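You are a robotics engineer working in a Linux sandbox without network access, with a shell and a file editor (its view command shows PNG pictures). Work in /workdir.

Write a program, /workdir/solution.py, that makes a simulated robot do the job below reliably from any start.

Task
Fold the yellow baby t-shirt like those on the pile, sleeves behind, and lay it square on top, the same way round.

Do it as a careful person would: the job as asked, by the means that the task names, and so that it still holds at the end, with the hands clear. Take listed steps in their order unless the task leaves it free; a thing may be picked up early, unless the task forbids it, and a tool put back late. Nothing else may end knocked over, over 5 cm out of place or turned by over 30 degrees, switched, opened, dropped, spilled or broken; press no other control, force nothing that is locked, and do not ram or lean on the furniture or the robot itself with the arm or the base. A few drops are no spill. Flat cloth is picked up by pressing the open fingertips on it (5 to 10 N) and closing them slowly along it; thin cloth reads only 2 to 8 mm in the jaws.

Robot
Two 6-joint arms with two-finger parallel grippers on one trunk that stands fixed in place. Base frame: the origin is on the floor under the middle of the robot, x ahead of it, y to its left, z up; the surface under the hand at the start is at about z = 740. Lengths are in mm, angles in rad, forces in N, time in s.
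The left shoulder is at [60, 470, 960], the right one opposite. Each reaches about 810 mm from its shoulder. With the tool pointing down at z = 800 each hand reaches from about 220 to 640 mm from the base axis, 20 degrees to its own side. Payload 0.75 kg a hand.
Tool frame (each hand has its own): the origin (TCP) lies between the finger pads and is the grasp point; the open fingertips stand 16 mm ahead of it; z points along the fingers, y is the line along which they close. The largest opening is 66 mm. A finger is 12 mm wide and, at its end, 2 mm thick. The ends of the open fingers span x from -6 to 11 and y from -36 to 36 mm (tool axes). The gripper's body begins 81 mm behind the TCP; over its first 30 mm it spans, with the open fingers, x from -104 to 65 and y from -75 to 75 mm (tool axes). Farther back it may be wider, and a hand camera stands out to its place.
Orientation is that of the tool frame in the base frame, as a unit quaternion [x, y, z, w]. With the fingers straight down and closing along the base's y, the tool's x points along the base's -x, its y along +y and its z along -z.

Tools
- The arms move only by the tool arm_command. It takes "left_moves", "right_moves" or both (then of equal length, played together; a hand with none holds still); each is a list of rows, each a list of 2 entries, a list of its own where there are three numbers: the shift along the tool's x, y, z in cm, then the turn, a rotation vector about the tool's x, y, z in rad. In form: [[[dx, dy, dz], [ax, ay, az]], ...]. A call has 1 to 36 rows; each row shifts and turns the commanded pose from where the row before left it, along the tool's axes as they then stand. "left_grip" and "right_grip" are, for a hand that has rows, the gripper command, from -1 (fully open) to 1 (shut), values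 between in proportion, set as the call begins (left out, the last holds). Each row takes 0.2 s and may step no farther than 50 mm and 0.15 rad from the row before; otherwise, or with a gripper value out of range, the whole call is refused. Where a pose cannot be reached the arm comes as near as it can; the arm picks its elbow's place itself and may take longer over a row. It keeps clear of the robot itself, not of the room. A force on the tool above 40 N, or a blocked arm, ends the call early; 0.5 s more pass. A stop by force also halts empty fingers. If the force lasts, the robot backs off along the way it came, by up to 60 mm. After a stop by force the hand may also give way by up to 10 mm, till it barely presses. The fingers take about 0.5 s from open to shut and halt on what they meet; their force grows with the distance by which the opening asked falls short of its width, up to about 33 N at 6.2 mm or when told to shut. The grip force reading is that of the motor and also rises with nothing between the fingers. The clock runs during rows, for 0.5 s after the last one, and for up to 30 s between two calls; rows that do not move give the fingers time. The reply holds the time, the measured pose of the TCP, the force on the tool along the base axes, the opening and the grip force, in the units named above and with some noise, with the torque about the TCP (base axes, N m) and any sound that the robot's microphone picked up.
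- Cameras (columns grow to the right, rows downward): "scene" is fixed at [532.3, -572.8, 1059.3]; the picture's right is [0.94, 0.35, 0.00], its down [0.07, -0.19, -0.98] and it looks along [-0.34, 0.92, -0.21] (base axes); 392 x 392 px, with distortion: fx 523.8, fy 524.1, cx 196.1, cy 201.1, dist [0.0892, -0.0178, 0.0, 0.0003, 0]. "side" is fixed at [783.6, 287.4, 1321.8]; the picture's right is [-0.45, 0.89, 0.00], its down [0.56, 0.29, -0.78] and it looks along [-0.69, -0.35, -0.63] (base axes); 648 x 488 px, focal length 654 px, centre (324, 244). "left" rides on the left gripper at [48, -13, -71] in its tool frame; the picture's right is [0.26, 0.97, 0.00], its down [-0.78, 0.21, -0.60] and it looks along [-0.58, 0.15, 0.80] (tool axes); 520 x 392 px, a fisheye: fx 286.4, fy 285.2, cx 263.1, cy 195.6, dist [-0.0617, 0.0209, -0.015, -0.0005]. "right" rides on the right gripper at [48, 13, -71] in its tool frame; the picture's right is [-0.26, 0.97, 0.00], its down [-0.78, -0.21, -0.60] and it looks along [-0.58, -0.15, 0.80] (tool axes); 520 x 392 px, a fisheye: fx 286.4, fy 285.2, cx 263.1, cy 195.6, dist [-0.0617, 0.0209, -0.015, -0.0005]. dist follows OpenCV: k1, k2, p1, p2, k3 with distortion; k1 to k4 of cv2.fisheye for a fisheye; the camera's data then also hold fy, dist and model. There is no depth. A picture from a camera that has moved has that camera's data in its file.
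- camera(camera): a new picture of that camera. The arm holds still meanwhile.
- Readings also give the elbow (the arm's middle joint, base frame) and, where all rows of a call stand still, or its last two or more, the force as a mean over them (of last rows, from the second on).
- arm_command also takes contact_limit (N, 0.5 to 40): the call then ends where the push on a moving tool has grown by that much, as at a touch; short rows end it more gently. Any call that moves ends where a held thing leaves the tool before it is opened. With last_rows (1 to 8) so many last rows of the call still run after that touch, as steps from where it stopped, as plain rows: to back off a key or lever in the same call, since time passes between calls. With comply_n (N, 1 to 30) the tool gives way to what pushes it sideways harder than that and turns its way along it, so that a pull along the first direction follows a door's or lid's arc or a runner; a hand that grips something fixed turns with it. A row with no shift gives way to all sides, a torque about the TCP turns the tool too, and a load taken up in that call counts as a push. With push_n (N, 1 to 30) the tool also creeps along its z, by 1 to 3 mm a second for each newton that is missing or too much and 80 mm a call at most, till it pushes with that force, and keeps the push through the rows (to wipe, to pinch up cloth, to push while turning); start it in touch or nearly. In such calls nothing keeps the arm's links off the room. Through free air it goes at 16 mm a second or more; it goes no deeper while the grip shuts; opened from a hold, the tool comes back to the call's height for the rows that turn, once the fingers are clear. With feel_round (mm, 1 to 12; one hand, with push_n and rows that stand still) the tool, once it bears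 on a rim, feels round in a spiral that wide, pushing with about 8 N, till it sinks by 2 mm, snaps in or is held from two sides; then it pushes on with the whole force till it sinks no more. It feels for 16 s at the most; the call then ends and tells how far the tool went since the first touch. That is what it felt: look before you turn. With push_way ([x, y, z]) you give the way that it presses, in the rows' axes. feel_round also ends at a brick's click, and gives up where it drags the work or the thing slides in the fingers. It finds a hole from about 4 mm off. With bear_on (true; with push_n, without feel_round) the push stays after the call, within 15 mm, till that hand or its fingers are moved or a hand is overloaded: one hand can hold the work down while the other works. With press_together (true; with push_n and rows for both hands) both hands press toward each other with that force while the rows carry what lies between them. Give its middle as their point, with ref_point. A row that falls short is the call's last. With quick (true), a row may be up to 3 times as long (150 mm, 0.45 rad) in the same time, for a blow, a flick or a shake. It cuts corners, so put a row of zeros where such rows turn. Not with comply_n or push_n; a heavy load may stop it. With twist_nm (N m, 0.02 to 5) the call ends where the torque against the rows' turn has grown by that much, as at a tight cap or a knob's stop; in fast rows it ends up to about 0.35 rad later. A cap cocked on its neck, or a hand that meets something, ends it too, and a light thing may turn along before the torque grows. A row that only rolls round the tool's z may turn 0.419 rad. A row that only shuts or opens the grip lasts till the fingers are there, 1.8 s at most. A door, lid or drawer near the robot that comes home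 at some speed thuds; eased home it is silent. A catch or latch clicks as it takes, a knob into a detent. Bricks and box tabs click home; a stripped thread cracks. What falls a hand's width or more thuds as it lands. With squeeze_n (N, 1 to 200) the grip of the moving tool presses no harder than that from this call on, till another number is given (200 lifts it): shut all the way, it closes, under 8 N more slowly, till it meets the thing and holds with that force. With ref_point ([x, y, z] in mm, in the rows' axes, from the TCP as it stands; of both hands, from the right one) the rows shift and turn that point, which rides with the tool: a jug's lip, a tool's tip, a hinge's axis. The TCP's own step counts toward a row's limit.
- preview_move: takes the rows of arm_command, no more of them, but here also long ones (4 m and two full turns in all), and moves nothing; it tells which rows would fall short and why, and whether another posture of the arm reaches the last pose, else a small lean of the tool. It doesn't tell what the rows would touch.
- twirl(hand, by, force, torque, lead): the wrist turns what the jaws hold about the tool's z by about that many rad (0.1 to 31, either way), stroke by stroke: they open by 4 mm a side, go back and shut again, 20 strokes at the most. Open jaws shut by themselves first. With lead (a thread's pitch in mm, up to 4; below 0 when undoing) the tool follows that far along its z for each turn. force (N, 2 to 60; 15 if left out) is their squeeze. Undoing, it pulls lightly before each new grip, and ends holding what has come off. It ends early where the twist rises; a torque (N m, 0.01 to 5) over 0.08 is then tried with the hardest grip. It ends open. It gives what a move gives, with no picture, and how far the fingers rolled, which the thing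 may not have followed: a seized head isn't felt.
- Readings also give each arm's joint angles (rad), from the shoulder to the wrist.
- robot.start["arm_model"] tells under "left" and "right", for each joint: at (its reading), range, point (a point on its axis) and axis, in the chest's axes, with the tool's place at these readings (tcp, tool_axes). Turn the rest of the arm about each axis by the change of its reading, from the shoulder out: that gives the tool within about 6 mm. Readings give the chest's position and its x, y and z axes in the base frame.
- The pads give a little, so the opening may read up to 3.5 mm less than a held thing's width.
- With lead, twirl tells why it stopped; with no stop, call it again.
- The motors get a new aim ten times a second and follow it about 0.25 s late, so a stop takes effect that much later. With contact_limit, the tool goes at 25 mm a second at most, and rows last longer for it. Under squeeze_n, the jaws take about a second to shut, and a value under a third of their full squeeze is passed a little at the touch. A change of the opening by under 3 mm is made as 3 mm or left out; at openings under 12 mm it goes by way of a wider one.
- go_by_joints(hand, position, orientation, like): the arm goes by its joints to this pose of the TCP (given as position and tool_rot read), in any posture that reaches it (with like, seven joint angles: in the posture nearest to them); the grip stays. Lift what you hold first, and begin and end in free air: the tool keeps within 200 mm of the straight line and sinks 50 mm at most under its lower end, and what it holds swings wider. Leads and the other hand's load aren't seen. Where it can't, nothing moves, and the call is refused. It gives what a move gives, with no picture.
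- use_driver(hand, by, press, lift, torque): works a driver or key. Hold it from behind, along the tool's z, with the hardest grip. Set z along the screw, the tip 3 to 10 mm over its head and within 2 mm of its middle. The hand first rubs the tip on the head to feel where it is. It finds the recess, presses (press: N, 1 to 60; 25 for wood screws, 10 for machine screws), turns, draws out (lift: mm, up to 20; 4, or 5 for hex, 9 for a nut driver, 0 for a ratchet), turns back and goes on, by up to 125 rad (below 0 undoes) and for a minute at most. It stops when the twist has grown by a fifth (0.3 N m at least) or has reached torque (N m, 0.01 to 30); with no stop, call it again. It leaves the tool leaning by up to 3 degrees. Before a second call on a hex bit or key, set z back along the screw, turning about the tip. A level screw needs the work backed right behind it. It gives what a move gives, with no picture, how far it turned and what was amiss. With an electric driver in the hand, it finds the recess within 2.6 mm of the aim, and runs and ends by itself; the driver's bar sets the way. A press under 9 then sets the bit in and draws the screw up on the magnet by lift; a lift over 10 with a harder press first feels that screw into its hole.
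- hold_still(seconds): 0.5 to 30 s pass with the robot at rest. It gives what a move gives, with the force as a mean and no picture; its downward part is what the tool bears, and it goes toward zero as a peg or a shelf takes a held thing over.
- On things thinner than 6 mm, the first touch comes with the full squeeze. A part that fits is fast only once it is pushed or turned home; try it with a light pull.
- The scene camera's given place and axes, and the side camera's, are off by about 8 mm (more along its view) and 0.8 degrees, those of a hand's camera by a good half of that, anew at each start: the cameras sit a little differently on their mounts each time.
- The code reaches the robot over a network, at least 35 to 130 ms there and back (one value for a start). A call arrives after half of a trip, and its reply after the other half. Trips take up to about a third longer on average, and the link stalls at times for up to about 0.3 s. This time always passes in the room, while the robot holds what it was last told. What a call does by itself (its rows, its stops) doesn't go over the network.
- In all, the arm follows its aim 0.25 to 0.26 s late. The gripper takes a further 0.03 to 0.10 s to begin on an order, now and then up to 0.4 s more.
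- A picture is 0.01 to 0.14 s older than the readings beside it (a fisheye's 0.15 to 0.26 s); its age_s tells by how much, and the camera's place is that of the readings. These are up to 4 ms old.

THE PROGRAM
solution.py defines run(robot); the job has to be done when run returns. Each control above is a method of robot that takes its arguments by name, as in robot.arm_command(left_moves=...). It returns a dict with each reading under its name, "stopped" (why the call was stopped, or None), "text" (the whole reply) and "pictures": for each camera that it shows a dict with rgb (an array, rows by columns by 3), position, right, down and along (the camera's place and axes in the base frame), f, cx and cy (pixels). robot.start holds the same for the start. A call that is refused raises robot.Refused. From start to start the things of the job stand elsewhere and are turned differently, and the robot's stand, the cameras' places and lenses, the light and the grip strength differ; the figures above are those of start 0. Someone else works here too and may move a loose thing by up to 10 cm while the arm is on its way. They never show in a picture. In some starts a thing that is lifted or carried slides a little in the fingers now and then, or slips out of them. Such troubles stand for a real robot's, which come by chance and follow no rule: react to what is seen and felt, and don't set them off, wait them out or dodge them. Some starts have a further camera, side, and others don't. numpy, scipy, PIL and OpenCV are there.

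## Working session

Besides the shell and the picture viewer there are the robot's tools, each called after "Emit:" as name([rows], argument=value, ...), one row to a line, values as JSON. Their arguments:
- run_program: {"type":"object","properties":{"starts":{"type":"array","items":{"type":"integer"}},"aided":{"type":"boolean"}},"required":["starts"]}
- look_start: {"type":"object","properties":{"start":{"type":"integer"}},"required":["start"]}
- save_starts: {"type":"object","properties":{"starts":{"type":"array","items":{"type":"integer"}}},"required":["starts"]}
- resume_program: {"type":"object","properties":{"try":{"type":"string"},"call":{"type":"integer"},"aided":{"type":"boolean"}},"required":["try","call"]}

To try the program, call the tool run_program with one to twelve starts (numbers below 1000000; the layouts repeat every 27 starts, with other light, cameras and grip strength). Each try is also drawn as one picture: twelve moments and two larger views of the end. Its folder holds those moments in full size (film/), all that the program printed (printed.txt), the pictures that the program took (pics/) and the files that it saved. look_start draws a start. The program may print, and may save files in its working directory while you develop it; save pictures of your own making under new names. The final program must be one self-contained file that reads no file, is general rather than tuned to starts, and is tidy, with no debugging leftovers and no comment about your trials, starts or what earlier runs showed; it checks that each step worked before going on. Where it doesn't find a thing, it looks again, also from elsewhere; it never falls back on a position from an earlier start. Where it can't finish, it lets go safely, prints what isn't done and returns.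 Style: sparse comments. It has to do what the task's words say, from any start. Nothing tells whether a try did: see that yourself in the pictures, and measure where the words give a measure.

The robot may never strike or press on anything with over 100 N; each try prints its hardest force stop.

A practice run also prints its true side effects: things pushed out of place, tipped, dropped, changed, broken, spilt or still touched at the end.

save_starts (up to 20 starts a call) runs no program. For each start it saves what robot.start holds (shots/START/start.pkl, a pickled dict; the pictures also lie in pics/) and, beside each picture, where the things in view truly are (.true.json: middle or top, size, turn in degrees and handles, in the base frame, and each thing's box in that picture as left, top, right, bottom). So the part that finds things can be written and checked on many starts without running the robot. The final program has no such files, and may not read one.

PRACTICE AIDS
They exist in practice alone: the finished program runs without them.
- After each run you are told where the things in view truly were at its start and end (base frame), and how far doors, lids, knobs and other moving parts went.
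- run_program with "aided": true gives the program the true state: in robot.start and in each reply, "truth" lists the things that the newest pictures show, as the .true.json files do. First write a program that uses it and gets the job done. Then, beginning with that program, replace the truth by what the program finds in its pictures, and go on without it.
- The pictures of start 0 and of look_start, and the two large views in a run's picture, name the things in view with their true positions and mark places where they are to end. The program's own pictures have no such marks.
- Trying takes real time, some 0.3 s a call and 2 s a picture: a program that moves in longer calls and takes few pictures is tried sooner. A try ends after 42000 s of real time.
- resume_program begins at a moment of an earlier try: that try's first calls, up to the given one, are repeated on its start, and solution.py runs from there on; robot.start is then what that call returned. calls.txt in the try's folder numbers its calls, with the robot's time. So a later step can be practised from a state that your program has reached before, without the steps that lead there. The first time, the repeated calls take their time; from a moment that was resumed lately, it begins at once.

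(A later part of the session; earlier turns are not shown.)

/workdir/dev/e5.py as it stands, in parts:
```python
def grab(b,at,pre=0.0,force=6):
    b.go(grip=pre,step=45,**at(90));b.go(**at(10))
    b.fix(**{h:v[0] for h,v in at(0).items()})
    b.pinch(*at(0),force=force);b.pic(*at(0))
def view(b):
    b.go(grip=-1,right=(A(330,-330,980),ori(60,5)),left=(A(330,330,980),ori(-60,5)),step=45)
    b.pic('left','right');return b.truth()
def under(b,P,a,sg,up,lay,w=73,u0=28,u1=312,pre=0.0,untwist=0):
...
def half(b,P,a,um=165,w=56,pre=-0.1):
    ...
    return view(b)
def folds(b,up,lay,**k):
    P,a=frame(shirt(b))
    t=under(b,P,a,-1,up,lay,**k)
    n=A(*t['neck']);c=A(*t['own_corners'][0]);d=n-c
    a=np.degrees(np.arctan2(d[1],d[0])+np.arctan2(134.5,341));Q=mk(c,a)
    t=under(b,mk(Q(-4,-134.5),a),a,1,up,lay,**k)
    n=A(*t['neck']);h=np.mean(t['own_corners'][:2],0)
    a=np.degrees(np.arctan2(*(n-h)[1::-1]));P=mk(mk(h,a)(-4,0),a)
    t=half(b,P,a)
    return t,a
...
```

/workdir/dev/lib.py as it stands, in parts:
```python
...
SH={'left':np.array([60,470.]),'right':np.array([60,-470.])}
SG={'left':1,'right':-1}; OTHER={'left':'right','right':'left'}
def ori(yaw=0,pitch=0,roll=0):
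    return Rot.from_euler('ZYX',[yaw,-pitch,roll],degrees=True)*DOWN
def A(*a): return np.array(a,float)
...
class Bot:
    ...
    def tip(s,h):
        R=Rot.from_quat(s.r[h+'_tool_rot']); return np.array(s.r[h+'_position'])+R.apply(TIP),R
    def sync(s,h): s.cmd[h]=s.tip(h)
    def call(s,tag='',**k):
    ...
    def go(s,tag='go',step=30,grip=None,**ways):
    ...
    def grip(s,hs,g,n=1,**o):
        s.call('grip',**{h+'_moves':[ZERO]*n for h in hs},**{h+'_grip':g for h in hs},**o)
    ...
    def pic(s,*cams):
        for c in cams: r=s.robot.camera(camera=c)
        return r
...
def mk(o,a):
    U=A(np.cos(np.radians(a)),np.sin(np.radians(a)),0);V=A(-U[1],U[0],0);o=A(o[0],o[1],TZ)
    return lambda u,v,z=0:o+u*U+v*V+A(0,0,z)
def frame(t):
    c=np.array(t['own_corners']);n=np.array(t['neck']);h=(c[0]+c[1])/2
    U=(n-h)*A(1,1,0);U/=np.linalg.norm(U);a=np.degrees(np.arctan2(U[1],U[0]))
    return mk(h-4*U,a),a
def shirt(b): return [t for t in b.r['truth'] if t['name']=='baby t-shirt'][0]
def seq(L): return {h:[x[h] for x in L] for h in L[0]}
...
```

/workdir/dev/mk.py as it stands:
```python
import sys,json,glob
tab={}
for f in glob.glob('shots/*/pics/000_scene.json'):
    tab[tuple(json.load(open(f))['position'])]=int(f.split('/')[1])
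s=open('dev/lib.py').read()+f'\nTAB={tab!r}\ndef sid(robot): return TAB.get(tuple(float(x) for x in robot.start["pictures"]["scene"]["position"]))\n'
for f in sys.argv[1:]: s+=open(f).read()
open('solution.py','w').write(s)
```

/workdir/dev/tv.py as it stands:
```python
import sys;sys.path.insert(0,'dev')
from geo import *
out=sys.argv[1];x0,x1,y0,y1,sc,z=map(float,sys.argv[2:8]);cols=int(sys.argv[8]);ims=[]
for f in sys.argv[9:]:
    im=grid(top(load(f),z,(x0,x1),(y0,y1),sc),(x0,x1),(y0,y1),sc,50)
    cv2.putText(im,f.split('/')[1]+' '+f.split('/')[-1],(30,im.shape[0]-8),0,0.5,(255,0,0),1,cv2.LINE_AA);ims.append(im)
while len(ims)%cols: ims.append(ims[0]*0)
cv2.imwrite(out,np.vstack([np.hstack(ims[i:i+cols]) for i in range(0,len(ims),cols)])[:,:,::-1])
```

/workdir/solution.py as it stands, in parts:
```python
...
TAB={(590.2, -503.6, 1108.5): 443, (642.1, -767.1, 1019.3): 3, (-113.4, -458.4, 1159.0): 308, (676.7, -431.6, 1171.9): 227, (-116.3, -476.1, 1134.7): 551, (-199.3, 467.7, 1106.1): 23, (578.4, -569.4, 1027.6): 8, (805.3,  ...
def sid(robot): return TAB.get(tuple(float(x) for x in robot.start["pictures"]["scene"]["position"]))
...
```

```bash
cd /workdir; for s in 281 335 470 200; do echo $s; cut -c1-110 runs/010_start$s/calls.txt | sed -n '28,36p' | tr '\n' ';'; echo; done; cat runs/010_start281/calls.txt | head -20
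cat > dev/e6.py <<'E'
def truth(b):
    return b.robot.camera(camera='side')['truth']
def strip(b):
    t=[t for t in truth(b) if t['name']=='baby t-shirt'][0]
    return t
def sfold(b,P,a,mode,ug=325,w=68,pre=-0.2,L=330):
    def R(h):
        if mode=='u': return ori(a-90*SG[h],35)
        return ori(a-15*SG[h],30)
    def at(u,z,k=0): return {h:(P(u,SG[h]*(w+k),z),R(h)) for h in SH}
    grab(b,lambda z:at(ug,z+4),pre,force=7)
    b.go('lift',step=25,**seq([at(*q) for q in [(ug-25,70),(ug-90,190),(ug-160,290),(170,L+30)]]))
    b.pic('side','scene','left','right')
    b.go('lay',step=20,**seq([at(*q) for q in [(165,L-10),(120,L-50),(40,220)]]))
    b.pic('side','scene')
    b.go('lay',step=20,**seq([at(*q) for q in [(10,175),(60,140),(120,85),(150,25)]]))
    b.pic('side','scene','left','right')
    b.grip(['left','right'],0,1)
    b.go('up',**at(155,80,25))
    view(b)
def run(robot):
    b=Bot(robot)
    r=robot.camera(camera='scene');i=TAB.get(tuple(float(x) for x in r['pictures']['scene']['position']))
    t=strip(b);print(i,t)
    n=A(*t['neck'])
    if i==281: a=10.5;P=mk(mk(n,a)(-346,0),a);sfold(b,P,a,'u')
    if i==335: a=8;P=mk(mk(n,a)(-346,0),a);sfold(b,P,a,'v',w=74,ug=320)
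E
python3 - <<'E'
import re
s=open('/workdir/dev/e5.py').read()
open('/workdir/dev/base5.py','w').write(s[:s.index('def folds')])
E
python3 dev/tv.py /tmp/a.png 200 650 -200 200 1 748 4 runs/010_start281/pics/042_side.png runs/010_start335/pics/040_side.png runs/010_start470/pics/041_side.png runs/010_start200/pics/042_side.png; grep own_corners runs/010_start*/printed.txt
```

```text
281
28 41.6 s camera;29 42.5 s arm_command;30 43.7 s arm_command;31 46.4 s arm_command;32 46.5 s camera;33 46.5 s camera;34 46.6 s camera;35 48.8 s arm_command;36 50.3 s arm_command;
335
28 33.2 s camera;29 34.2 s arm_command;30 35.4 s arm_command;31 38.1 s arm_command;32 38.2 s camera;33 38.3 s camera;34 38.3 s camera;35 40.8 s arm_command;36 42.0 s arm_command;
470
28 38.3 s camera;29 39.3 s arm_command;30 40.5 s arm_command;31 43.3 s arm_command;32 43.4 s camera;33 43.5 s camera;34 43.5 s camera;35 45.7 s arm_command;36 46.9 s arm_command;
200
28 41.3 s camera;29 42.6 s arm_command;30 43.9 s arm_command;31 46.7 s arm_command;32 46.8 s camera;33 46.8 s camera;34 46.9 s camera;35 49.1 s arm_command;36 50.2 s arm_command;
1 2.2 s arm_command
2 3.5 s arm_command
3 4.3 s arm_command
4 6.4 s arm_command
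5 12.0 s arm_command
6 12.0 s camera
7 12.1 s camera
8 14.7 s arm_command
9 17.9 s arm_command
10 17.9 s camera
11 18.0 s camera
12 19.4 s arm_command
13 20.5 s arm_command
14 23.5 s arm_command
15 23.5 s camera
16 23.6 s camera
17 23.6 s camera
18 26.1 s arm_command
19 27.6 s arm_command
20 28.4 s arm_command
runs/010_start200/printed.txt:{'own_corners': [[229.0, 65.0, 750.0], [253.0, -115.0, 742.0], [494.0, -30.0, 741.0], [493.0, 154.0, 745.0]], 'neck': [574.0, -47.0, 742.0], 'top_z': 763.0}
runs/010_start200/printed.txt:{'own_corners': [[262.0, 7.0, 745.0], [252.0, -98.0, 742.0], [492.0, -27.0, 741.0], [513.0, -2.0, 741.0]], 'neck': [577.0, 4.0, 742.0], 'top_z': 769.0}
runs/010_start200/printed.txt:{'own_corners': [[480.0, 57.0, 744.0], [453.0, -36.0, 745.0], [494.0, -95.0, 741.0], [486.0, -12.0, 762.0]], 'neck': [536.0, 8.0, 742.0], 'top_z': 786.0}
runs/010_start200/printed.txt:{'own_corners': [[497.0, -355.0, 779.0], [466.0, -388.0, 792.0], [429.0, -413.0, 781.0], [470.0, -394.0, 805.0]], 'neck': [514.0, -390.0, 803.0], 'top_z': 850.0}
runs/010_start281/printed.txt:{'own_corners': [[227.0, 68.0, 747.0], [247.0, -92.0, 742.0], [477.0, -45.0, 741.0], [493.0, 159.0, 743.0]], 'neck': [574.0, -45.0, 742.0], 'top_z': 763.0}
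runs/010_start281/printed.txt:{'own_corners': [[260.0, 0.0, 745.0], [250.0, -89.0, 742.0], [475.0, -30.0, 741.0], [516.0, 7.0, 741.0]], 'neck': [578.0, 9.0, 742.0], 'top_z': 769.0}
runs/010_start281/printed.txt:{'own_corners': [[468.0, 32.0, 742.0], [480.0, -56.0, 742.0], [458.0, -65.0, 748.0], [466.0, 0.0, 749.0]], 'neck': [531.0, -2.0, 742.0], 'top_z': 782.0}
runs/010_start281/printed.txt:{'own_corners': [[390.0, -274.0, 743.0], [396.0, -314.0, 758.0], [409.0, -358.0, 782.0], [390.0, -305.0, 774.0]], 'neck': [453.0, -326.0, 761.0], 'top_z': 813.0}
runs/010_start335/printed.txt:{'own_corners': [[237.0, 78.0, 748.0], [252.0, -125.0, 742.0], [477.0, -77.0, 741.0], [507.0, 157.0, 742.0]], 'neck': [577.0, -52.0, 742.0], 'top_z': 760.0}
runs/010_start335/printed.txt:{'own_corners': [[268.0, 5.0, 745.0], [263.0, -102.0, 745.0], [482.0, -44.0, 741.0], [520.0, 3.0, 741.0]], 'neck': [585.0, 14.0, 742.0], 'top_z': 769.0}
runs/010_start335/printed.txt:{'own_corners': [[477.0, 80.0, 742.0], [451.0, -33.0, 750.0], [496.0, -57.0, 747.0], [517.0, 41.0, 744.0]], 'neck': [543.0, 11.0, 744.0], 'top_z': 780.0}
runs/010_start335/printed.txt:{'own_corners': [[423.0, -271.0, 742.0], [378.0, -365.0, 784.0], [428.0, -417.0, 790.0], [457.0, -319.0, 771.0]], 'neck': [479.0, -358.0, 782.0], 'top_z': 813.0}
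runs/010_start470/printed.txt:{'own_corners': [[243.0, 77.0, 747.0], [250.0, -106.0, 742.0], [491.0, -36.0, 741.0], [513.0, 151.0, 743.0]], 'neck': [579.0, -56.0, 742.0], 'top_z': 759.0}
runs/010_start470/printed.txt:{'own_corners': [[258.0, 21.0, 742.0], [248.0, -90.0, 742.0], [490.0, -28.0, 741.0], [517.0, -8.0, 741.0]], 'neck': [579.0, -2.0, 742.0], 'top_z': 762.0}
runs/010_start470/printed.txt:{'own_corners': [[492.0, 59.0, 744.0], [463.0, -53.0, 743.0], [482.0, -63.0, 741.0], [478.0, -6.0, 745.0]], 'neck': [531.0, 13.0, 742.0], 'top_z': 779.0}
runs/010_start470/printed.txt:{'own_corners': [[457.0, -369.0, 782.0], [445.0, -404.0, 782.0], [431.0, -441.0, 781.0], [476.0, -278.0, 741.0]], 'neck': [477.0, -393.0, 793.0], 'top_z': 822.0}
```

View /tmp/a.png

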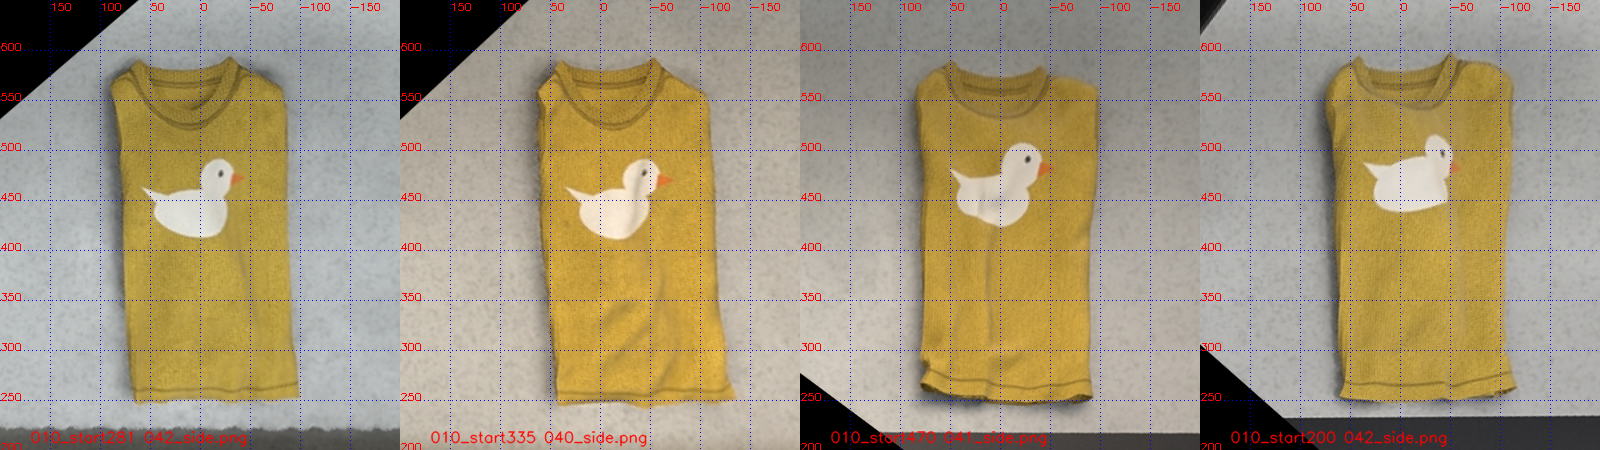

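```bash
cd /workdir; cat > dev/e6.py <<'E'
def truth(b): return b.robot.camera(camera='side')['truth']
def piles(b):
    p=[x for x in truth(b) if 'folded' in x['name']];p.sort(key=lambda x:-x['centre'][2])
    print('PILE',[(x['centre'],x['yaw']+90,x['tilt']) for x in p]);return p
def sfold(b,P,a,mode,ug=325,w=68,pre=-0.2,L=330,path=0):
    def R(h):
        if mode=='u': return ori(a-90*SG[h],35)
        return ori(a-15*SG[h],30)
    def at(u,z,k=0): return {h:(P(u,SG[h]*(w+k),z),R(h)) for h in SH}
    grab(b,lambda z:at(ug,z+4),pre,force=7)
    b.go('lift',step=25,**seq([at(*q) for q in [(ug-25,70),(ug-90,190),(ug-145,290),(200,L+30)]]))
    b.pic('side','scene','left','right')
    b.go('lay',step=20,**seq([at(*q) for q in [(200,L-10),(150,L-50),(70,215)]]))
    b.pic('side','scene')
    b.go('lay',step=20,**seq([at(*q) for q in [(50,175),(100,140),(150,90),(185,25)]]))
    b.pic('side','scene','left','right')
    b.grip(['left','right'],0,1)
    b.go('up',**at(190,80,25))
    view(b)
def folds(b,up2,lay2,**k):
    P,a=frame(shirt(b))
    t=under(b,P,a,-1,[(25,70),(90,140)],[(20,65),(-25,25),(-65,4)],**k)
    n=A(*t['neck']);c=A(*t['own_corners'][0]);d=n-c
    a=np.degrees(np.arctan2(d[1],d[0])+np.arctan2(134.5,341));Q=mk(c,a);P=mk(Q(-4,-134.5),a)
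    t=under(b,P,a,1,up2,lay2,**k)
    return mk(mk(t['neck'],a)(-346,0),a),a
def shove(b,sg,dist,pitch,turn=0,off=0):
    p=piles(b)[-1];a=p['yaw']+90;P=mk(p['centre'],a)
    R=ori(a+90*sg,pitch)
    b.go(grip=-1,step=45,right=(P(off,-sg*115,120),R));b.go(right=(P(off,-sg*115,15),R))
    b.call('push',right_moves=[ZERO]*5,push_n=3,push_way=R.inv().apply([0,0,-1]).tolist());z=b.tip('right')[0][2]-TZ
    b.cmd['right']=(P(off,-sg*115,z+2),R)
    b.go(right=(P(off,-sg*110,z+8),R));b.pic('right')
    n=4;c=P(0,0)
    b.go('shove',step=15,right=(P(off,-sg*80,z+8),R))
    for i in range(1,n+1):
        ai=a+turn*(i-.5)/n;c=mk(c,ai)(0,sg*dist/n);ai=a+turn*i/n
        b.go('shove',step=15,right=(mk(c,ai)(off,-sg*80,z+8),ori(ai+90*sg,pitch)));print('  want',c.round(),ai);piles(b)
    b.pic('right')
    b.go(right=[(mk(c,ai)(off,-sg*110,z+15),ori(ai+90*sg,pitch)),(mk(c,ai)(off,-sg*115,120),ori(ai+90*sg,pitch))])
def topdrag(b,f):
    p=piles(b)[0];a=p['yaw']+90;P=mk(p['centre'],a);R=ori(a,0)
    b.go(grip=-1,step=45,right=(P(0,0,120),R));b.go(right=(P(0,0,52),R))
    b.call('push',right_moves=[ZERO]*8,push_n=f);b.pic('right');piles(b)
    b.call('push',right_moves=[[[0,-1,0],[0,0,0.03]]]*8,push_n=f);piles(b)
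    b.call('push',right_moves=[[[0,1,0],[0,0,-0.03]]]*8,push_n=f);piles(b)
    b.sync('right');b.go(right=(P(0,0,120),R))
def run(robot):
    b=Bot(robot);i=sid(robot)
    upA=[(25,70),(85,130),(125,140)];layA=[(65,95),(10,45),(-12,5)]
    upB=[(25,70),(85,135),(110,150)];layB=[(40,100),(-5,45),(-20,5)]
    if i==281: sfold(b,*folds(b,upA,layA,pre=0.25,untwist=1),'u')
    if i==335: sfold(b,*folds(b,upB,layB,pre=0.25,untwist=1),'v',w=76,ug=320)
    if i==470: sfold(b,*folds(b,upA,layA,pre=0.25,untwist=1,u0=22),'u',w=62,ug=318,pre=-0.5)
    if i==200: half(b,*folds(b,upB,layB,pre=0.25,untwist=1,u0=22),w=70,pre=-0.3)
    if i==497:
        shove(b,-1,140,30);shove(b,1,140,0)
    if i==551:
        topdrag(b,3);shove(b,-1,140,30,turn=25);shove(b,1,140,20,turn=-25)
E
python3 dev/mk.py dev/base5.py dev/e6.py
```

```text
(no output)
```

Emit:
run_program(starts=[281,335,470,200,497,551], aided=true)

```text
start 281: the program ran to its end; ended at 70 s after 60 calls; force stops 0; side effects: none; picture: runs/011_start281/film.png
truly, at the start (base frame, mm): baby t-shirt middle [414.0, 14.0, 742.0], its own corners (two of the hem, then the upper outer ends) [[235.0, 153.0, 742.0], [229.0, -116.0, 744.0], [496.0, -197.0, 743.0], [506.0, 221.0, 743.0]], the middle of its top edge [574.0, 10.0, 742.0], 100% lying open; folded baby t-shirt middle [405.0, -369.0, 770.0], turned -97.0 degrees; folded baby t-shirt middle [401.0, -383.0, 750.0], turned -100.0 degrees
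truly, at the end (base frame, mm): baby t-shirt middle [364.0, -101.0, 761.0], its own corners (two of the hem, then the upper outer ends) [[406.0, -104.0, 741.0], [414.0, -145.0, 741.0], [363.0, -65.0, 753.0], [395.0, -40.0, 756.0]], the middle of its top edge [392.0, -76.0, 771.0], 24% lying open; folded baby t-shirt middle [405.0, -369.0, 770.0], turned -97.0 degrees; folded baby t-shirt middle [401.0, -383.0, 750.0], turned -100.0 degrees
l [543  20 745] e[ 1 -5 -7] 0.6 F[-7  7  9] op 25.0 | r [256  13 744] e[ 9  5 -8] 1.4 F[ 0 -2 10] op 24.3 
grip  t=35.1 | l [545  20 744] e[ 3 -5 -8] 1.1 F[0 0 5] op 3.0 | r [256  15 744] e[ 9  7 -8] 2.0 F[ 2  3 11] op 0.0 
lift  t=37.9 | l [555 -93 881] e[ 2  3 -1] 0.9 F[-4  7  3] op 3.0 | r [ 270 -112  876] e[ 1  0 -6] 0.3 F[ 2  6 -2] op 0.0 
lay   t=40.7 | l [548  34 752] e[-1 -6  5] 0.6 F[-3  0  2] op 2.9 | r [270  22 747] e[ 4 -3  0] 0.2 F[-3 -7  2] op 0.0 
grip  t=41.7 | l [547  37 747] e[-2 -4  0] 0.2 F[-4  4  2] op 29.9 | r [270  22 746] e[ 4 -3 -1] 0.3 F[-3 -7  2] op 30.1 
up    t=42.9 | l [544  54 794] e[ -4  -1 -18] 1.5 F[ 4 -5 -3] op 29.8 | r [268  32 795] e[  3  -7 -17] 1.5 F[ 1  0 -3] op 30.1 
go    t=45.4 | l [332 329 977] e[ 2 -1 -3] 0.7 F[ 2 -2  1] op 65.8 | r [ 330 -329  972] e[ 0  1 -8] 0.9 F[4 2 1] op 65.9 
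{'own_corners': [[375.0, 81.0, 742.0], [299.0, -67.0, 742.0], [499.0, -50.0, 741.0], [578.0, -63.0, 741.0]], 'neck': [592.0, -23.0, 742.0], 'top_z': 794.0}
go    t=48.3 | l [566  49 832] e[-2  6 -4] 0.9 F[-8  5  1] op 39.8 | r [574 -95 832] e[-1 -3 -4] 1.0 F[-9 -5  1] op 40.0 
go    t=49.5 | l [567  46 754] e[-1  2 -2] 0.4 F[-7  3  2] op 39.8 | r [574 -92 754] e[-1  0 -2] 1.1 F[-8 -4  2] op 40.0 
fix   t=50.4 | l [569  43 755] e[ 1  1 -1] 0.5 F[-4  3  2] op 39.8 | r [577 -91 754] e[ 1  1 -2] 0.8 F[0 0 2] op 40.0 
push  t=52.6 | l [571  40 741] e[  3  -1 -15] 0.6 F[-9  8  9] op 40.2 | r [580 -88 753] e[ 4  4 -3] 1.7 F[-7 -4  9] op 39.4 
grip  t=54.7 | l [568  38 740] e[  1  -4 -16] 0.5 F[-10   6   7] op 0.0 | r [580 -85 752] e[ 4  6 -4] 1.7 F[3 1 7] op 4.6 
lift  t=59.0 | l [ 441   38 1103] e[-2  2  1] 0.7 F[-6  6 -4] op 0.0 | r [ 447 -100 1100] e[-3 -1 -2] 0.5 F[-7 -4 -4] op 4.6 
lay   t=62.1 | l [315  29 953] e[ 3 -1 -4] 0.6 F[ 4 -5  0] op 0.0 | r [ 325 -108  954] e[ 4 -2 -3] 0.6 F[5 4 1] op 4.6 
lay   t=65.8 | l [425  34 772] e[-3 -2  5] 0.1 F[-5  3  2] op 0.0 | r [432 -97 769] e[-3  3  2] 0.5 F[-4 -2  2] op 4.6 
grip  t=67.0 | l [426  33 772] e[-2 -3  5] 0.3 F[-5  4  2] op 33.0 | r [434 -97 769] e[-1  3  2] 0.7 F[-5 -2  2] op 32.5 
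up    t=68.1 | l [429  57 817] e[-2 -4 -5] 0.6 F[ 5 -4 -3] op 33.0 | r [ 442 -121  815] e[ 0  3 -7] 0.9 F[ 5  2 -3] op 32.6 
go    t=70.3 | l [333 325 980] e[ 3 -5  0] 1.1 F[ 4 -2  1] op 65.9 | r [ 331 -326  975] e[ 1  4 -5] 1.4 F[3 2 0] op 65.6 
{'own_corners': [[406.0, -104.0, 741.0], [414.0, -145.0, 741.0], [363.0, -65.0, 753.0], [395.0, -40.0, 756.0]], 'neck': [392.0, -76.0, 771.0], 'top_z': 804.0}

start 335: the program ran to its end; ended at 63 s after 60 calls; force stops 0; side effects: none; picture: runs/011_start335/film.png
truly, at the start (base frame, mm): baby t-shirt middle [414.0, 14.0, 742.0], its own corners (two of the hem, then the upper outer ends) [[235.0, 153.0, 742.0], [229.0, -116.0, 744.0], [496.0, -197.0, 743.0], [506.0, 221.0, 743.0]], the middle of its top edge [574.0, 10.0, 742.0], 100% lying open; folded baby t-shirt middle [405.0, -369.0, 770.0], turned -97.0 degrees; folded baby t-shirt middle [401.0, -383.0, 750.0], turned -100.0 degrees
truly, at the end (base frame, mm): baby t-shirt middle [362.0, -101.0, 766.0], its own corners (two of the hem, then the upper outer ends) [[373.0, -49.0, 745.0], [318.0, -132.0, 742.0], [390.0, -137.0, 741.0], [399.0, -62.0, 758.0]], the middle of its top edge [416.0, -77.0, 742.0], 22% lying open; folded baby t-shirt middle [405.0, -369.0, 770.0], turned -97.0 degrees; folded baby t-shirt middle [401.0, -383.0, 750.0], turned -100.0 degrees
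 [562  10 746] e[ 2 -2 -6] 0.8 F[-6  7  8] op 24.4 | r [272  14 744] e[ 4  4 -8] 1.4 F[1 0 8] op 24.4 
grip  t=27.5 | l [563  10 744] e[ 2 -2 -8] 0.8 F[-6  7  6] op 2.4 | r [271  16 744] e[ 4  6 -8] 1.8 F[ 1 -1  9] op 0.0 
lift  t=30.2 | l [566 -90 891] e[ 1  2 -1] 0.4 F[ 2 -3 -1] op 2.4 | r [276 -94 887] e[-4  3 -5] 0.2 F[2 5 0] op 0.0 
lay   t=33.2 | l [565  35 753] e[-1 -3  6] 0.6 F[ 0 -1  1] op 2.4 | r [281  29 746] e[-1 -4 -1] 0.2 F[-2 -7  0] op 0.0 
grip  t=34.3 | l [563  37 748] e[-4 -1  1] 0.4 F[-5  5  3] op 29.2 | r [281  29 746] e[-1 -4 -1] 0.2 F[-3 -8  2] op 30.0 
up    t=35.5 | l [559  54 793] e[ -7   1 -19] 1.9 F[ 0  0 -4] op 29.2 | r [279  40 793] e[ -3  -8 -19] 1.6 F[ 0  0 -3] op 30.0 
go    t=38.1 | l [330 329 978] e[ 0 -1 -2] 0.4 F[ 3 -3  1] op 66.0 | r [ 326 -329  976] e[-4  1 -4] 0.8 F[3 3 1] op 66.0 
{'own_corners': [[364.0, 74.0, 745.0], [322.0, -76.0, 742.0], [523.0, -128.0, 741.0], [572.0, -28.0, 741.0]], 'neck': [613.0, -19.0, 742.0], 'top_z': 796.0}
go    t=40.8 | l [583  63 837] e[-3  6  1] 0.7 F[-6  7  0] op 40.0 | r [580 -98 831] e[-8 -3 -5] 0.9 F[-6 -6  2] op 40.0 
go    t=41.9 | l [586  61 759] e[0 4 3] 0.5 F[-7  6  3] op 40.0 | r [585 -95 759] e[-4  0  3] 0.6 F[2 1 1] op 40.0 
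fix   t=42.7 | l [585  56 757] e[-1  4  1] 0.9 F[-8  7  3] op 40.0 | r [584 -96 754] e[-8  0 -2] 0.7 F[-6 -5  2] op 40.0 
push  t=44.9 | l [588  53 744] e[  2   1 -12] 0.5 F[-8  8  8] op 40.4 | r [588 -92 750] e[-3  3 -6] 0.9 F[-5 -4  8] op 40.0 
grip  t=46.9 | l [591  53 744] e[  4   1 -12] 0.6 F[-6  6  5] op 0.0 | r [588 -88 750] e[-3  7 -6] 1.5 F[-2 -1  6] op 5.2 
lift  t=51.2 | l [ 462   54 1089] e[ -4   0 -13] 1.5 F[-2  2 -3] op 0.0 | r [ 459  -99 1098] e[-9 -2 -4] 0.6 F[-5 -6 -4] op 4.8 
lay   t=54.4 | l [336  55 953] e[ 1  2 -4] 0.8 F[ 3 -6  0] op 0.0 | r [ 332 -100  953] e[-6 -1 -4] 0.6 F[3 6 0] op 4.8 
lay   t=58.2 | l [447  57 769] e[-4  2  2] 0.4 F[-3  4  2] op 0.0 | r [443 -97 768] e[-10   1   1] 0.7 F[-4 -4  3] op 4.8 
grip  t=59.4 | l [448  56 768] e[-3  1  1] 0.2 F[-4  5  2] op 32.8 | r [444 -97 767] e[-9  1  0] 0.5 F[-3 -4  2] op 32.8 
up    t=60.6 | l [453  79 815] e[-2 -1 -7] 0.6 F[ 3 -6 -3] op 32.8 | r [ 451 -121  815] e[-8  1 -7] 0.6 F[ 4  5 -3] op 32.8 
go    t=62.8 | l [330 329 977] e[ 0 -1 -3] 0.5 F[ 2 -1  0] op 66.0 | r [ 322 -330  973] e[-8  0 -7] 1.0 F[ 2  2 -1] op 66.0 
{'own_corners': [[373.0, -49.0, 745.0], [318.0, -132.0, 742.0], [390.0, -137.0, 741.0], [399.0, -62.0, 758.0]], 'neck': [416.0, -77.0, 742.0], 'top_z': 810.0}

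start 470: the program ran to its end; ended at 78 s after 60 calls; force stops 0; side effects: none; picture: runs/011_start470/film.png
truly, at the start (base frame, mm): baby t-shirt middle [414.0, 14.0, 742.0], its own corners (two of the hem, then the upper outer ends) [[235.0, 153.0, 742.0], [229.0, -116.0, 744.0], [496.0, -197.0, 743.0], [506.0, 221.0, 743.0]], the middle of its top edge [574.0, 10.0, 742.0], 100% lying open; folded baby t-shirt middle [405.0, -369.0, 770.0], turned -97.0 degrees; folded baby t-shirt middle [401.0, -383.0, 750.0], turned -100.0 degrees
truly, at the end (base frame, mm): baby t-shirt middle [391.0, -90.0, 761.0], its own corners (two of the hem, then the upper outer ends) [[412.0, -60.0, 742.0], [432.0, -157.0, 746.0], [390.0, -67.0, 773.0], [435.0, -121.0, 747.0]], the middle of its top edge [412.0, -91.0, 763.0], 24% lying open; folded baby t-shirt middle [405.0, -369.0, 770.0], turned -97.0 degrees; folded baby t-shirt middle [401.0, -383.0, 750.0], turned -100.0 degrees
ft [ 574. -102.  882.] 573.0
FAR left [ 574. -102.  882.] 573.0
FAR left [ 574. -102.  882.] 573.0
FAR left [ 574. -102.  882.] 573.0
FAR left [ 574. -102.  882.] 573.0
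FAR left [ 574. -102.  882.] 573.0
FAR left [ 574. -102.  882.] 573.0
lift  t=36.9 | l [ 577 -100  879] e[ 3  2 -3] 1.1 F[-4  5  3] op 2.2 | r [ 286 -110  881] e[ 2  5 -1] 0.5 F[ 3  6 -1] op 0.0 
lay   t=40.6 | l [569  29 750] e[-3 -6  3] 0.3 F[-5  4  4] op 1.8 | r [287  23 752] e[5 0 5] 0.5 F[-2 -7  1] op 0.0 
grip  t=41.8 | l [569  31 747] e[-3 -4  0] 0.2 F[-5  6  3] op 29.9 | r [288  24 752] e[6 1 5] 0.4 F[-2 -7  1] op 29.9 
up    t=43.0 | l [565  50 793] e[ -6   0 -19] 1.7 F[ 2 -3 -3] op 29.9 | r [286  35 800] e[  4  -3 -12] 1.9 F[ 1  1 -3] op 29.9 
go    t=45.6 | l [330 326 980] e[ 0 -4  0] 0.4 F[ 3 -3  2] op 65.9 | r [ 334 -326  981] e[4 4 1] 0.3 F[4 2 1] op 65.9 
{'own_corners': [[367.0, 77.0, 747.0], [310.0, -73.0, 742.0], [528.0, -55.0, 741.0], [591.0, -33.0, 741.0]], 'neck': [615.0, -28.0, 743.0], 'top_z': 796.0}
go    t=50.3 | l [584  36 838] e[0 3 2] 0.7 F[-4  3  2] op 50.0 | r [589 -86 837] e[-1  5  1] 1.1 F[-8 -3  1] op 50.0 
go    t=51.6 | l [583  34 755] e[-1  1 -1] 0.5 F[-8  4  4] op 50.0 | r [591 -84 761] e[1 7 5] 0.3 F[-2 -1  2] op 50.0 
fix   t=52.9 | l [585  33 755] e[-1  2 -1] 0.7 F[-8  4  3] op 50.0 | r [587 -87 755] e[-2 11 -1] 1.1 F[10  5 -1] op 49.0 
push  t=55.0 | l [590  30 744] e[  4  -1 -12] 0.5 F[-11   8   9] op 50.0 | r [590 -85 754] e[ 2 13 -2] 1.2 F[-8 -4  9] op 49.0 
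grip  t=60.6 | l [589  29 740] e[  3  -3 -16] 0.3 F[-4  1  4] op 0.0 | r [593 -85 753] e[ 4 13 -3] 1.4 F[3 2 6] op 4.3 
lift  t=65.4 | l [ 469   23 1094] e[ 3 -4 -8] 1.7 F[ 2 -3  0] op 0.0 | r [ 474  -93 1101] e[ 2  3 -1] 0.5 F[-8 -4 -5] op 4.0 
lay   t=68.8 | l [342  21 957] e[ 5 -1  0] 1.2 F[ 5 -6 -1] op 0.0 | r [349 -98 952] e[ 7  4 -5] 0.4 F[5 4 0] op 4.0 
lay   t=72.6 | l [450  25 774] e[-2 -2  7] 0.3 F[-6  4  2] op 0.0 | r [456 -91 770] e[-1  6  3] 0.5 F[-5 -3  2] op 4.3 
grip  t=73.9 | l [450  24 775] e[-2 -3  8] 0.5 F[-7  4  3] op 33.1 | r [457 -91 769] e[0 6 2] 0.5 F[-3 -1  1] op 33.1 
up    t=75.3 | l [455  49 817] e[-1 -3 -5] 0.9 F[ 6 -4 -2] op 33.1 | r [ 463 -115  815] e[ 0  6 -7] 0.9 F[ 6  4 -3] op 33.1 
go    t=77.5 | l [330 323 986] e[ 0 -7  6] 0.9 F[ 4 -1  2] op 65.9 | r [ 333 -319  979] e[ 3 11 -1] 1.3 F[4 2 1] op 65.9 
{'own_corners': [[412.0, -60.0, 742.0], [432.0, -157.0, 746.0], [390.0, -67.0, 773.0], [435.0, -121.0, 747.0]], 'neck': [412.0, -91.0, 763.0], 'top_z': 801.0}

start 200: the program ran to its end; ended at 68 s after 56 calls; force stops 0; side effects: none; picture: runs/011_start200/film.png
truly, at the start (base frame, mm): baby t-shirt middle [414.0, 14.0, 742.0], its own corners (two of the hem, then the upper outer ends) [[235.0, 153.0, 742.0], [229.0, -116.0, 744.0], [496.0, -197.0, 743.0], [506.0, 221.0, 743.0]], the middle of its top edge [574.0, 10.0, 742.0], 100% lying open; folded baby t-shirt middle [405.0, -369.0, 770.0], turned -97.0 degrees; folded baby t-shirt middle [401.0, -383.0, 750.0], turned -100.0 degrees
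truly, at the end (base frame, mm): baby t-shirt middle [379.0, -52.0, 754.0], its own corners (two of the hem, then the upper outer ends) [[381.0, -14.0, 744.0], [388.0, -152.0, 748.0], [398.0, -100.0, 741.0], [296.0, 103.0, 743.0]], the middle of its top edge [475.0, -18.0, 742.0], 41% lying open; folded baby t-shirt middle [405.0, -369.0, 770.0], turned -97.0 degrees; folded baby t-shirt middle [401.0, -383.0, 750.0], turned -100.0 degrees

fix   t=24.4 | l [559  21 749] e[-3  5 -3] 1.1 F[-6  8  2] op 24.1 | r [271  10 746] e[ 8  0 -6] 0.6 F[3 5 1] op 25.2 
push  t=26.6 | l [566  15 745] e[ 4 -1 -7] 0.4 F[-7  6  7] op 24.1 | r [272  14 745] e[ 9  4 -7] 1.1 F[ 2  4 10] op 24.8 
grip  t=27.9 | l [566  15 744] e[ 5 -1 -8] 0.7 F[-4  6  6] op 0.0 | r [271  15 745] e[ 8  5 -7] 1.3 F[1 1 6] op 2.4 
lift  t=30.6 | l [572 -88 893] e[3 2 1] 0.7 F[-3  5  3] op 0.0 | r [279 -92 889] e[ 0  3 -3] 0.5 F[ 4  6 -1] op 2.0 
lay   t=33.6 | l [571  37 755] e[ 1 -3  8] 0.6 F[ 0 -2  2] op 0.0 | r [285  33 751] e[ 5 -2  4] 0.5 F[-2 -7  2] op 2.0 
grip  t=34.7 | l [570  37 752] e[ 0 -3  5] 0.4 F[0 1 2] op 29.9 | r [286  34 751] e[ 5 -1  4] 0.3 F[-2 -5  1] op 29.9 
up    t=35.9 | l [566  56 794] e[ -5   1 -18] 2.2 F[ 0 -1 -3] op 29.9 | r [283  45 798] e[  3  -5 -14] 1.8 F[ 1 -1 -3] op 29.9 
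go    t=38.5 | l [332 328 981] e[ 2 -2  1] 0.5 F[ 4 -2  2] op 66.0 | r [ 332 -329  980] e[2 1 0] 0.5 F[3 2 0] op 66.0 
{'own_corners': [[246.0, 42.0, 742.0], [239.0, -66.0, 741.0], [459.0, -70.0, 741.0], [362.0, 108.0, 743.0]], 'neck': [529.0, -34.0, 742.0], 'top_z': 784.0}
go    t=41.1 | l [347  37 838] e[0 4 2] 0.7 F[-4  4  0] op 42.8 | r [ 348 -109  839] e[-1 -2  3] 0.4 F[-3 -3  1] op 42.8 
go    t=42.3 | l [351  32 764] e[ 4 -1  8] 0.4 F[ 1 -1  2] op 42.8 | r [ 351 -104  765] e[2 3 9] 0.8 F[0 1 2] op 42.8 
fix   t=43.1 | l [348  35 760] e[6 1 4] 0.5 F[ 1 -2  1] op 42.8 | r [ 349 -106  762] e[2 4 6] 0.7 F[3 3 1] op 42.8 
push  t=45.2 | l [349  33 742] e[  6  -1 -14] 0.8 F[-4  5 10] op 42.8 | r [ 350 -105  749] e[ 3  6 -7] 1.4 F[-3 -3 11] op 42.8 
grip  t=50.8 | l [349  31 742] e[  7  -3 -14] 1.4 F[-1  2  8] op 4.4 | r [ 353 -105  749] e[ 6  6 -7] 1.7 F[-3  0  8] op 4.4 
lift  t=53.7 | l [485  36 916] e[-2  0 -1] 0.4 F[-8  6 -1] op 4.1 | r [ 486 -104  916] e[-4  0 -1] 0.4 F[-6 -3 -2] op 4.1 
lay   t=57.3 | l [305  35 747] e[ 3  3 -5] 1.0 F[ 3 -5 -4] op 4.1 | r [ 311 -106  753] e[6 2 1] 0.7 F[5 3 1] op 4.4 
grip  t=63.9 | l [304  35 746] e[ 2  3 -6] 1.0 F[ 3 -3  0] op 33.3 | r [ 310 -108  752] e[6 0 0] 0.4 F[-2 -2  1] op 33.3 
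up    t=65.1 | l [290  33 816] e[ 3  1 -6] 0.7 F[ 4 -4 -3] op 33.3 | r [ 293 -108  818] e[ 3  0 -4] 0.4 F[ 3  4 -2] op 33.3 
go    t=67.3 | l [327 330 975] e[-3  0 -5] 0.8 F[ 0  1 -3] op 66.0 | r [ 326 -330  973] e[-4  0 -7] 1.0 F[ 1  0 -3] op 66.0 
{'own_corners': [[381.0, -14.0, 744.0], [388.0, -152.0, 748.0], [398.0, -100.0, 741.0], [296.0, 103.0, 743.0]], 'neck': [475.0, -18.0, 742.0], 'top_z': 791.0}

start 497: the program ran to its end; ended at 32 s after 34 calls; force stops 0; side effects: none; picture: runs/011_start497/film.png
truly, at the start (base frame, mm): baby t-shirt middle [414.0, 14.0, 742.0], its own corners (two of the hem, then the upper outer ends) [[235.0, 153.0, 742.0], [229.0, -116.0, 744.0], [496.0, -197.0, 743.0], [506.0, 221.0, 743.0]], the middle of its top edge [574.0, 10.0, 742.0], 100% lying open; folded baby t-shirt middle [405.0, -369.0, 770.0], turned -97.0 degrees; folded baby t-shirt middle [401.0, -383.0, 750.0], turned -100.0 degrees
truly, at the end (base frame, mm): baby t-shirt middle [414.0, 14.0, 742.0], its own corners (two of the hem, then the upper outer ends) [[235.0, 153.0, 742.0], [229.0, -116.0, 744.0], [496.0, -197.0, 743.0], [506.0, 221.0, 743.0]], the middle of its top edge [574.0, 10.0, 742.0], 100% lying open; folded baby t-shirt middle [409.0, -377.0, 770.0], turned -100.0 degrees; folded baby t-shirt middle [407.0, -394.0, 750.0], turned -101.0 degrees; cotton bud pot middle [740.0, -550.0, 787.0], turned -70.0 degrees; rubber duck middle [750.0, -410.0, 778.0], turned -125.0 degrees
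PILE [([405.0, -369.0, 770.0], -7.0, 0), ([401.0, -383.0, 750.0], -10.0, 0)]
go    t=3.3 | r [ 417 -268  862] e[-4  2  0] 0.8 F[-4 -4  1] op 66.0 
go    t=4.6 | r [ 421 -265  760] e[0 5 3] 1.2 F[0 1 1] op 66.0 
push  t=6.2 | r [ 421 -264  753] e[ 0  6 -4] 1.2 F[1 1 2] op 66.0 
go    t=7.0 | r [ 417 -270  750] e[ -3   4 -11] 0.8 F[ 5  4 -2] op 66.0 
shove t=8.0 | r [ 411 -299  749] e[ -4   6 -12] 0.8 F[ 5  4 -3] op 66.0 
shove t=9.2 | r [ 406 -333  750] e[ -3   6 -11] 0.9 F[ 4  4 -3] op 66.0 
  want [ 395. -417.  742.] -10.0
PILE [([396.0, -413.0, 770.0], -16.0, 0), ([393.0, -424.0, 750.0], -17.0, 0)]
shove t=10.4 | r [ 399 -367  750] e[ -4   6 -11] 1.0 F[ 3  3 -3] op 66.0 
  want [ 389. -452.  742.] -10.0
PILE [([390.0, -447.0, 770.0], -16.0, 0), ([387.0, -458.0, 750.0], -17.0, 0)]
shove t=11.8 | r [ 394 -401  750] e[ -3   7 -11] 1.0 F[ 4  4 -3] op 66.0 
  want [ 383. -486.  742.] -10.0
PILE [([384.0, -480.0, 770.0], -16.0, 0), ([381.0, -492.0, 750.0], -17.0, 0)]
shove t=13.1 | r [ 389 -433  752] e[-1  9 -9] 1.1 F[ 3  3 -1] op 66.0 
  want [ 377. -521.  742.] -10.0
PILE [([380.0, -512.0, 770.0], -15.0, 0), ([378.0, -523.0, 750.0], -16.0, 0)]
go    t=15.0 | r [ 391 -408  849] e[ -6  -1 -13] 1.1 F[-1 -1 -2] op 66.0 
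PILE [([379.0, -513.0, 770.0], -15.0, 0), ([377.0, -524.0, 750.0], -16.0, 0)]
go    t=20.2 | r [ 341 -626  850] e[ -4   9 -12] 1.9 F[-3  2  0] op 66.0 
go    t=21.6 | r [ 345 -628  749] e[ 0  6 -8] 1.4 F[2 0 1] op 66.0 
push  t=23.1 | r [ 345 -628  742] e[  0   6 -15] 1.3 F[0 0 2] op 66.0 
go    t=23.9 | r [ 342 -623  742] e[-5  6 -8] 1.9 F[ 3 -2 -4] op 66.0 
shove t=25.0 | r [ 351 -595  744] e[-4  6 -7] 1.8 F[ 4 -2 -2] op 66.0 
shove t=26.1 | r [ 361 -562  744] e[-4  5 -6] 1.6 F[ 3 -2 -3] op 66.0 
  want [ 387. -490.  742.] -16.0
PILE [([385.0, -473.0, 770.0], -9.0, 0), ([383.0, -490.0, 750.0], -11.0, 0)]
shove t=27.4 | r [ 369 -529  745] e[-5  4 -5] 1.6 F[ 2 -1 -2] op 66.0 
  want [ 396. -457.  742.] -16.0
PILE [([393.0, -441.0, 770.0], -10.0, 0), ([390.0, -458.0, 750.0], -11.0, 0)]
shove t=28.6 | r [ 376 -496  747] e[-8  4 -4] 1.4 F[-3  0  0] op 66.0 
  want [ 406. -423.  742.] -16.0
PILE [([399.0, -409.0, 770.0], -10.0, 0), ([397.0, -426.0, 750.0], -11.0, 0)]
shove t=29.9 | r [ 388 -463  751] e[-6  4  0] 1.2 F[-4 -1  1] op 66.0 
  want [ 416. -389.  742.] -16.0
PILE [([409.0, -377.0, 770.0], -10.0, 0), ([407.0, -394.0, 750.0], -11.0, 0)]
go    t=31.8 | r [ 376 -494  853] e[-7  6 -9] 1.9 F[-1  1 -3] op 66.0

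start 551: the program ran to its end; ended at 42 s after 45 calls; force stops 0; side effects: none; picture: runs/011_start551/film.png
truly, at the start (base frame, mm): baby t-shirt middle [414.0, 14.0, 742.0], its own corners (two of the hem, then the upper outer ends) [[235.0, 153.0, 742.0], [229.0, -116.0, 744.0], [496.0, -197.0, 743.0], [506.0, 221.0, 743.0]], the middle of its top edge [574.0, 10.0, 742.0], 100% lying open; folded baby t-shirt middle [405.0, -369.0, 770.0], turned -97.0 degrees; folded baby t-shirt middle [401.0, -383.0, 750.0], turned -100.0 degrees; pack of baby wipes middle [730.0, 430.0, 766.0], turned -96.0 degrees
truly, at the end (base frame, mm): baby t-shirt middle [414.0, 14.0, 742.0], its own corners (two of the hem, then the upper outer ends) [[235.0, 153.0, 742.0], [229.0, -116.0, 744.0], [496.0, -197.0, 743.0], [506.0, 221.0, 743.0]], the middle of its top edge [574.0, 10.0, 742.0], 100% lying open; folded baby t-shirt middle [414.0, -341.0, 770.0], turned -93.0 degrees; folded baby t-shirt middle [411.0, -345.0, 750.0], turned -93.0 degrees; cotton bud pot middle [740.0, -550.0, 787.0], turned -70.0 degrees; rubber duck middle [750.0, -410.0, 778.0], turned -125.0 degrees; pack of baby wipes middle [730.0, 430.0, 766.0], turned -96.0 degrees
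.0 | r [ 400 -367  852] e[ -5   2 -10] 1.5 F[ 0  0 -2] op 66.0 
PILE [([411.0, -345.0, 770.0], -2.0, 0), ([408.0, -352.0, 750.0], -4.0, 0)]
go    t=14.0 | r [ 415 -237  858] e[-1  0 -4] 1.5 F[-5 -6  1] op 66.0 
go    t=15.4 | r [ 416 -234  756] e[ 0  3 -1] 1.0 F[0 1 1] op 66.0 
push  t=16.9 | r [ 416 -234  748] e[ 0  3 -9] 0.9 F[0 0 1] op 66.0 
go    t=17.7 | r [ 412 -239  744] e[ -4   3 -11] 1.7 F[ 4  4 -3] op 66.0 
shove t=18.9 | r [ 410 -268  744] e[ -4   4 -12] 1.4 F[ 5  4 -4] op 66.0 
shove t=20.0 | r [ 401 -302  746] e[-3  5 -9] 1.1 F[ 4  4 -2] op 66.0 
  want [ 407. -387.  742.] 2.25
PILE [([408.0, -382.0, 770.0], -1.0, 0), ([406.0, -389.0, 750.0], -4.0, 0)]
shove t=21.2 | r [ 398 -338  748] e[-1  5 -8] 1.0 F[ 3  3 -4] op 66.0 
  want [ 411. -422.  742.] 8.5
PILE [([411.0, -417.0, 770.0], 4.0, 0), ([411.0, -420.0, 750.0], 3.0, 0)]
shove t=22.5 | r [ 397 -374  749] e[ 0  4 -7] 0.8 F[ 3  3 -3] op 66.0 
  want [ 418. -456.  742.] 14.75
PILE [([418.0, -453.0, 770.0], 10.0, 0), ([418.0, -452.0, 750.0], 9.0, 0)]
shove t=23.7 | r [ 401 -410  749] e[ 1  5 -7] 0.8 F[ 3  2 -3] op 66.0 
  want [ 429. -489.  742.] 21.0
PILE [([428.0, -486.0, 770.0], 16.0, 0), ([427.0, -485.0, 750.0], 16.0, 0)]
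go    t=25.5 | r [ 385 -383  853] e[-2 -1 -9] 1.5 F[ 0  0 -4] op 66.0 
PILE [([428.0, -486.0, 770.0], 16.0, 0), ([427.0, -486.0, 750.0], 16.0, 0)]
go    t=30.6 | r [ 461 -586  858] e[ 2 10 -4] 0.9 F[-5  2  1] op 66.0 
go    t=31.9 | r [ 465 -589  757] e[6 7 0] 0.7 F[-1  0  2] op 66.0 
push  t=33.5 | r [ 464 -589  748] e[ 6  7 -9] 0.7 F[0 0 1] op 66.0 
go    t=34.2 | r [ 459 -586  745] e[  2   5 -11] 1.3 F[ 4 -2 -3] op 66.0 
shove t=35.2 | r [ 450 -559  746] e[  1   4 -10] 1.4 F[ 4 -2 -2] op 66.0 
shove t=36.4 | r [ 434 -527  746] e[  2   4 -10] 1.4 F[ 4 -2 -3] op 66.0 
  want [ 419. -452.  742.] 9.75
PILE [([417.0, -444.0, 770.0], 16.0, 0), ([416.0, -442.0, 750.0], 16.0, 0)]
shove t=37.6 | r [ 421 -494  748] e[ 1  3 -8] 1.3 F[ 4 -2 -2] op 66.0 
  want [ 415. -417.  742.] 3.5
PILE [([412.0, -410.0, 770.0], 10.0, 0), ([411.0, -408.0, 750.0], 9.0, 0)]
shove t=38.9 | r [ 413 -460  749] e[ 2  2 -7] 1.2 F[ 4 -2 -3] op 66.0 
  want [ 415. -382.  742.] -2.75
PILE [([411.0, -376.0, 770.0], 3.0, 0), ([411.0, -376.0, 750.0], 3.0, 0)]
shove t=40.1 | r [ 407 -424  749] e[ 1  2 -7] 1.6 F[ 4 -1 -4] op 66.0 
  want [ 419. -347.  742.] -9.0
PILE [([413.0, -342.0, 770.0], -3.0, 0), ([411.0, -345.0, 750.0], -3.0, 0)]
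go    t=42.0 | r [ 398 -454  851] e[ -2   7 -11] 2.0 F[-1  1 -4] op 66.0
```

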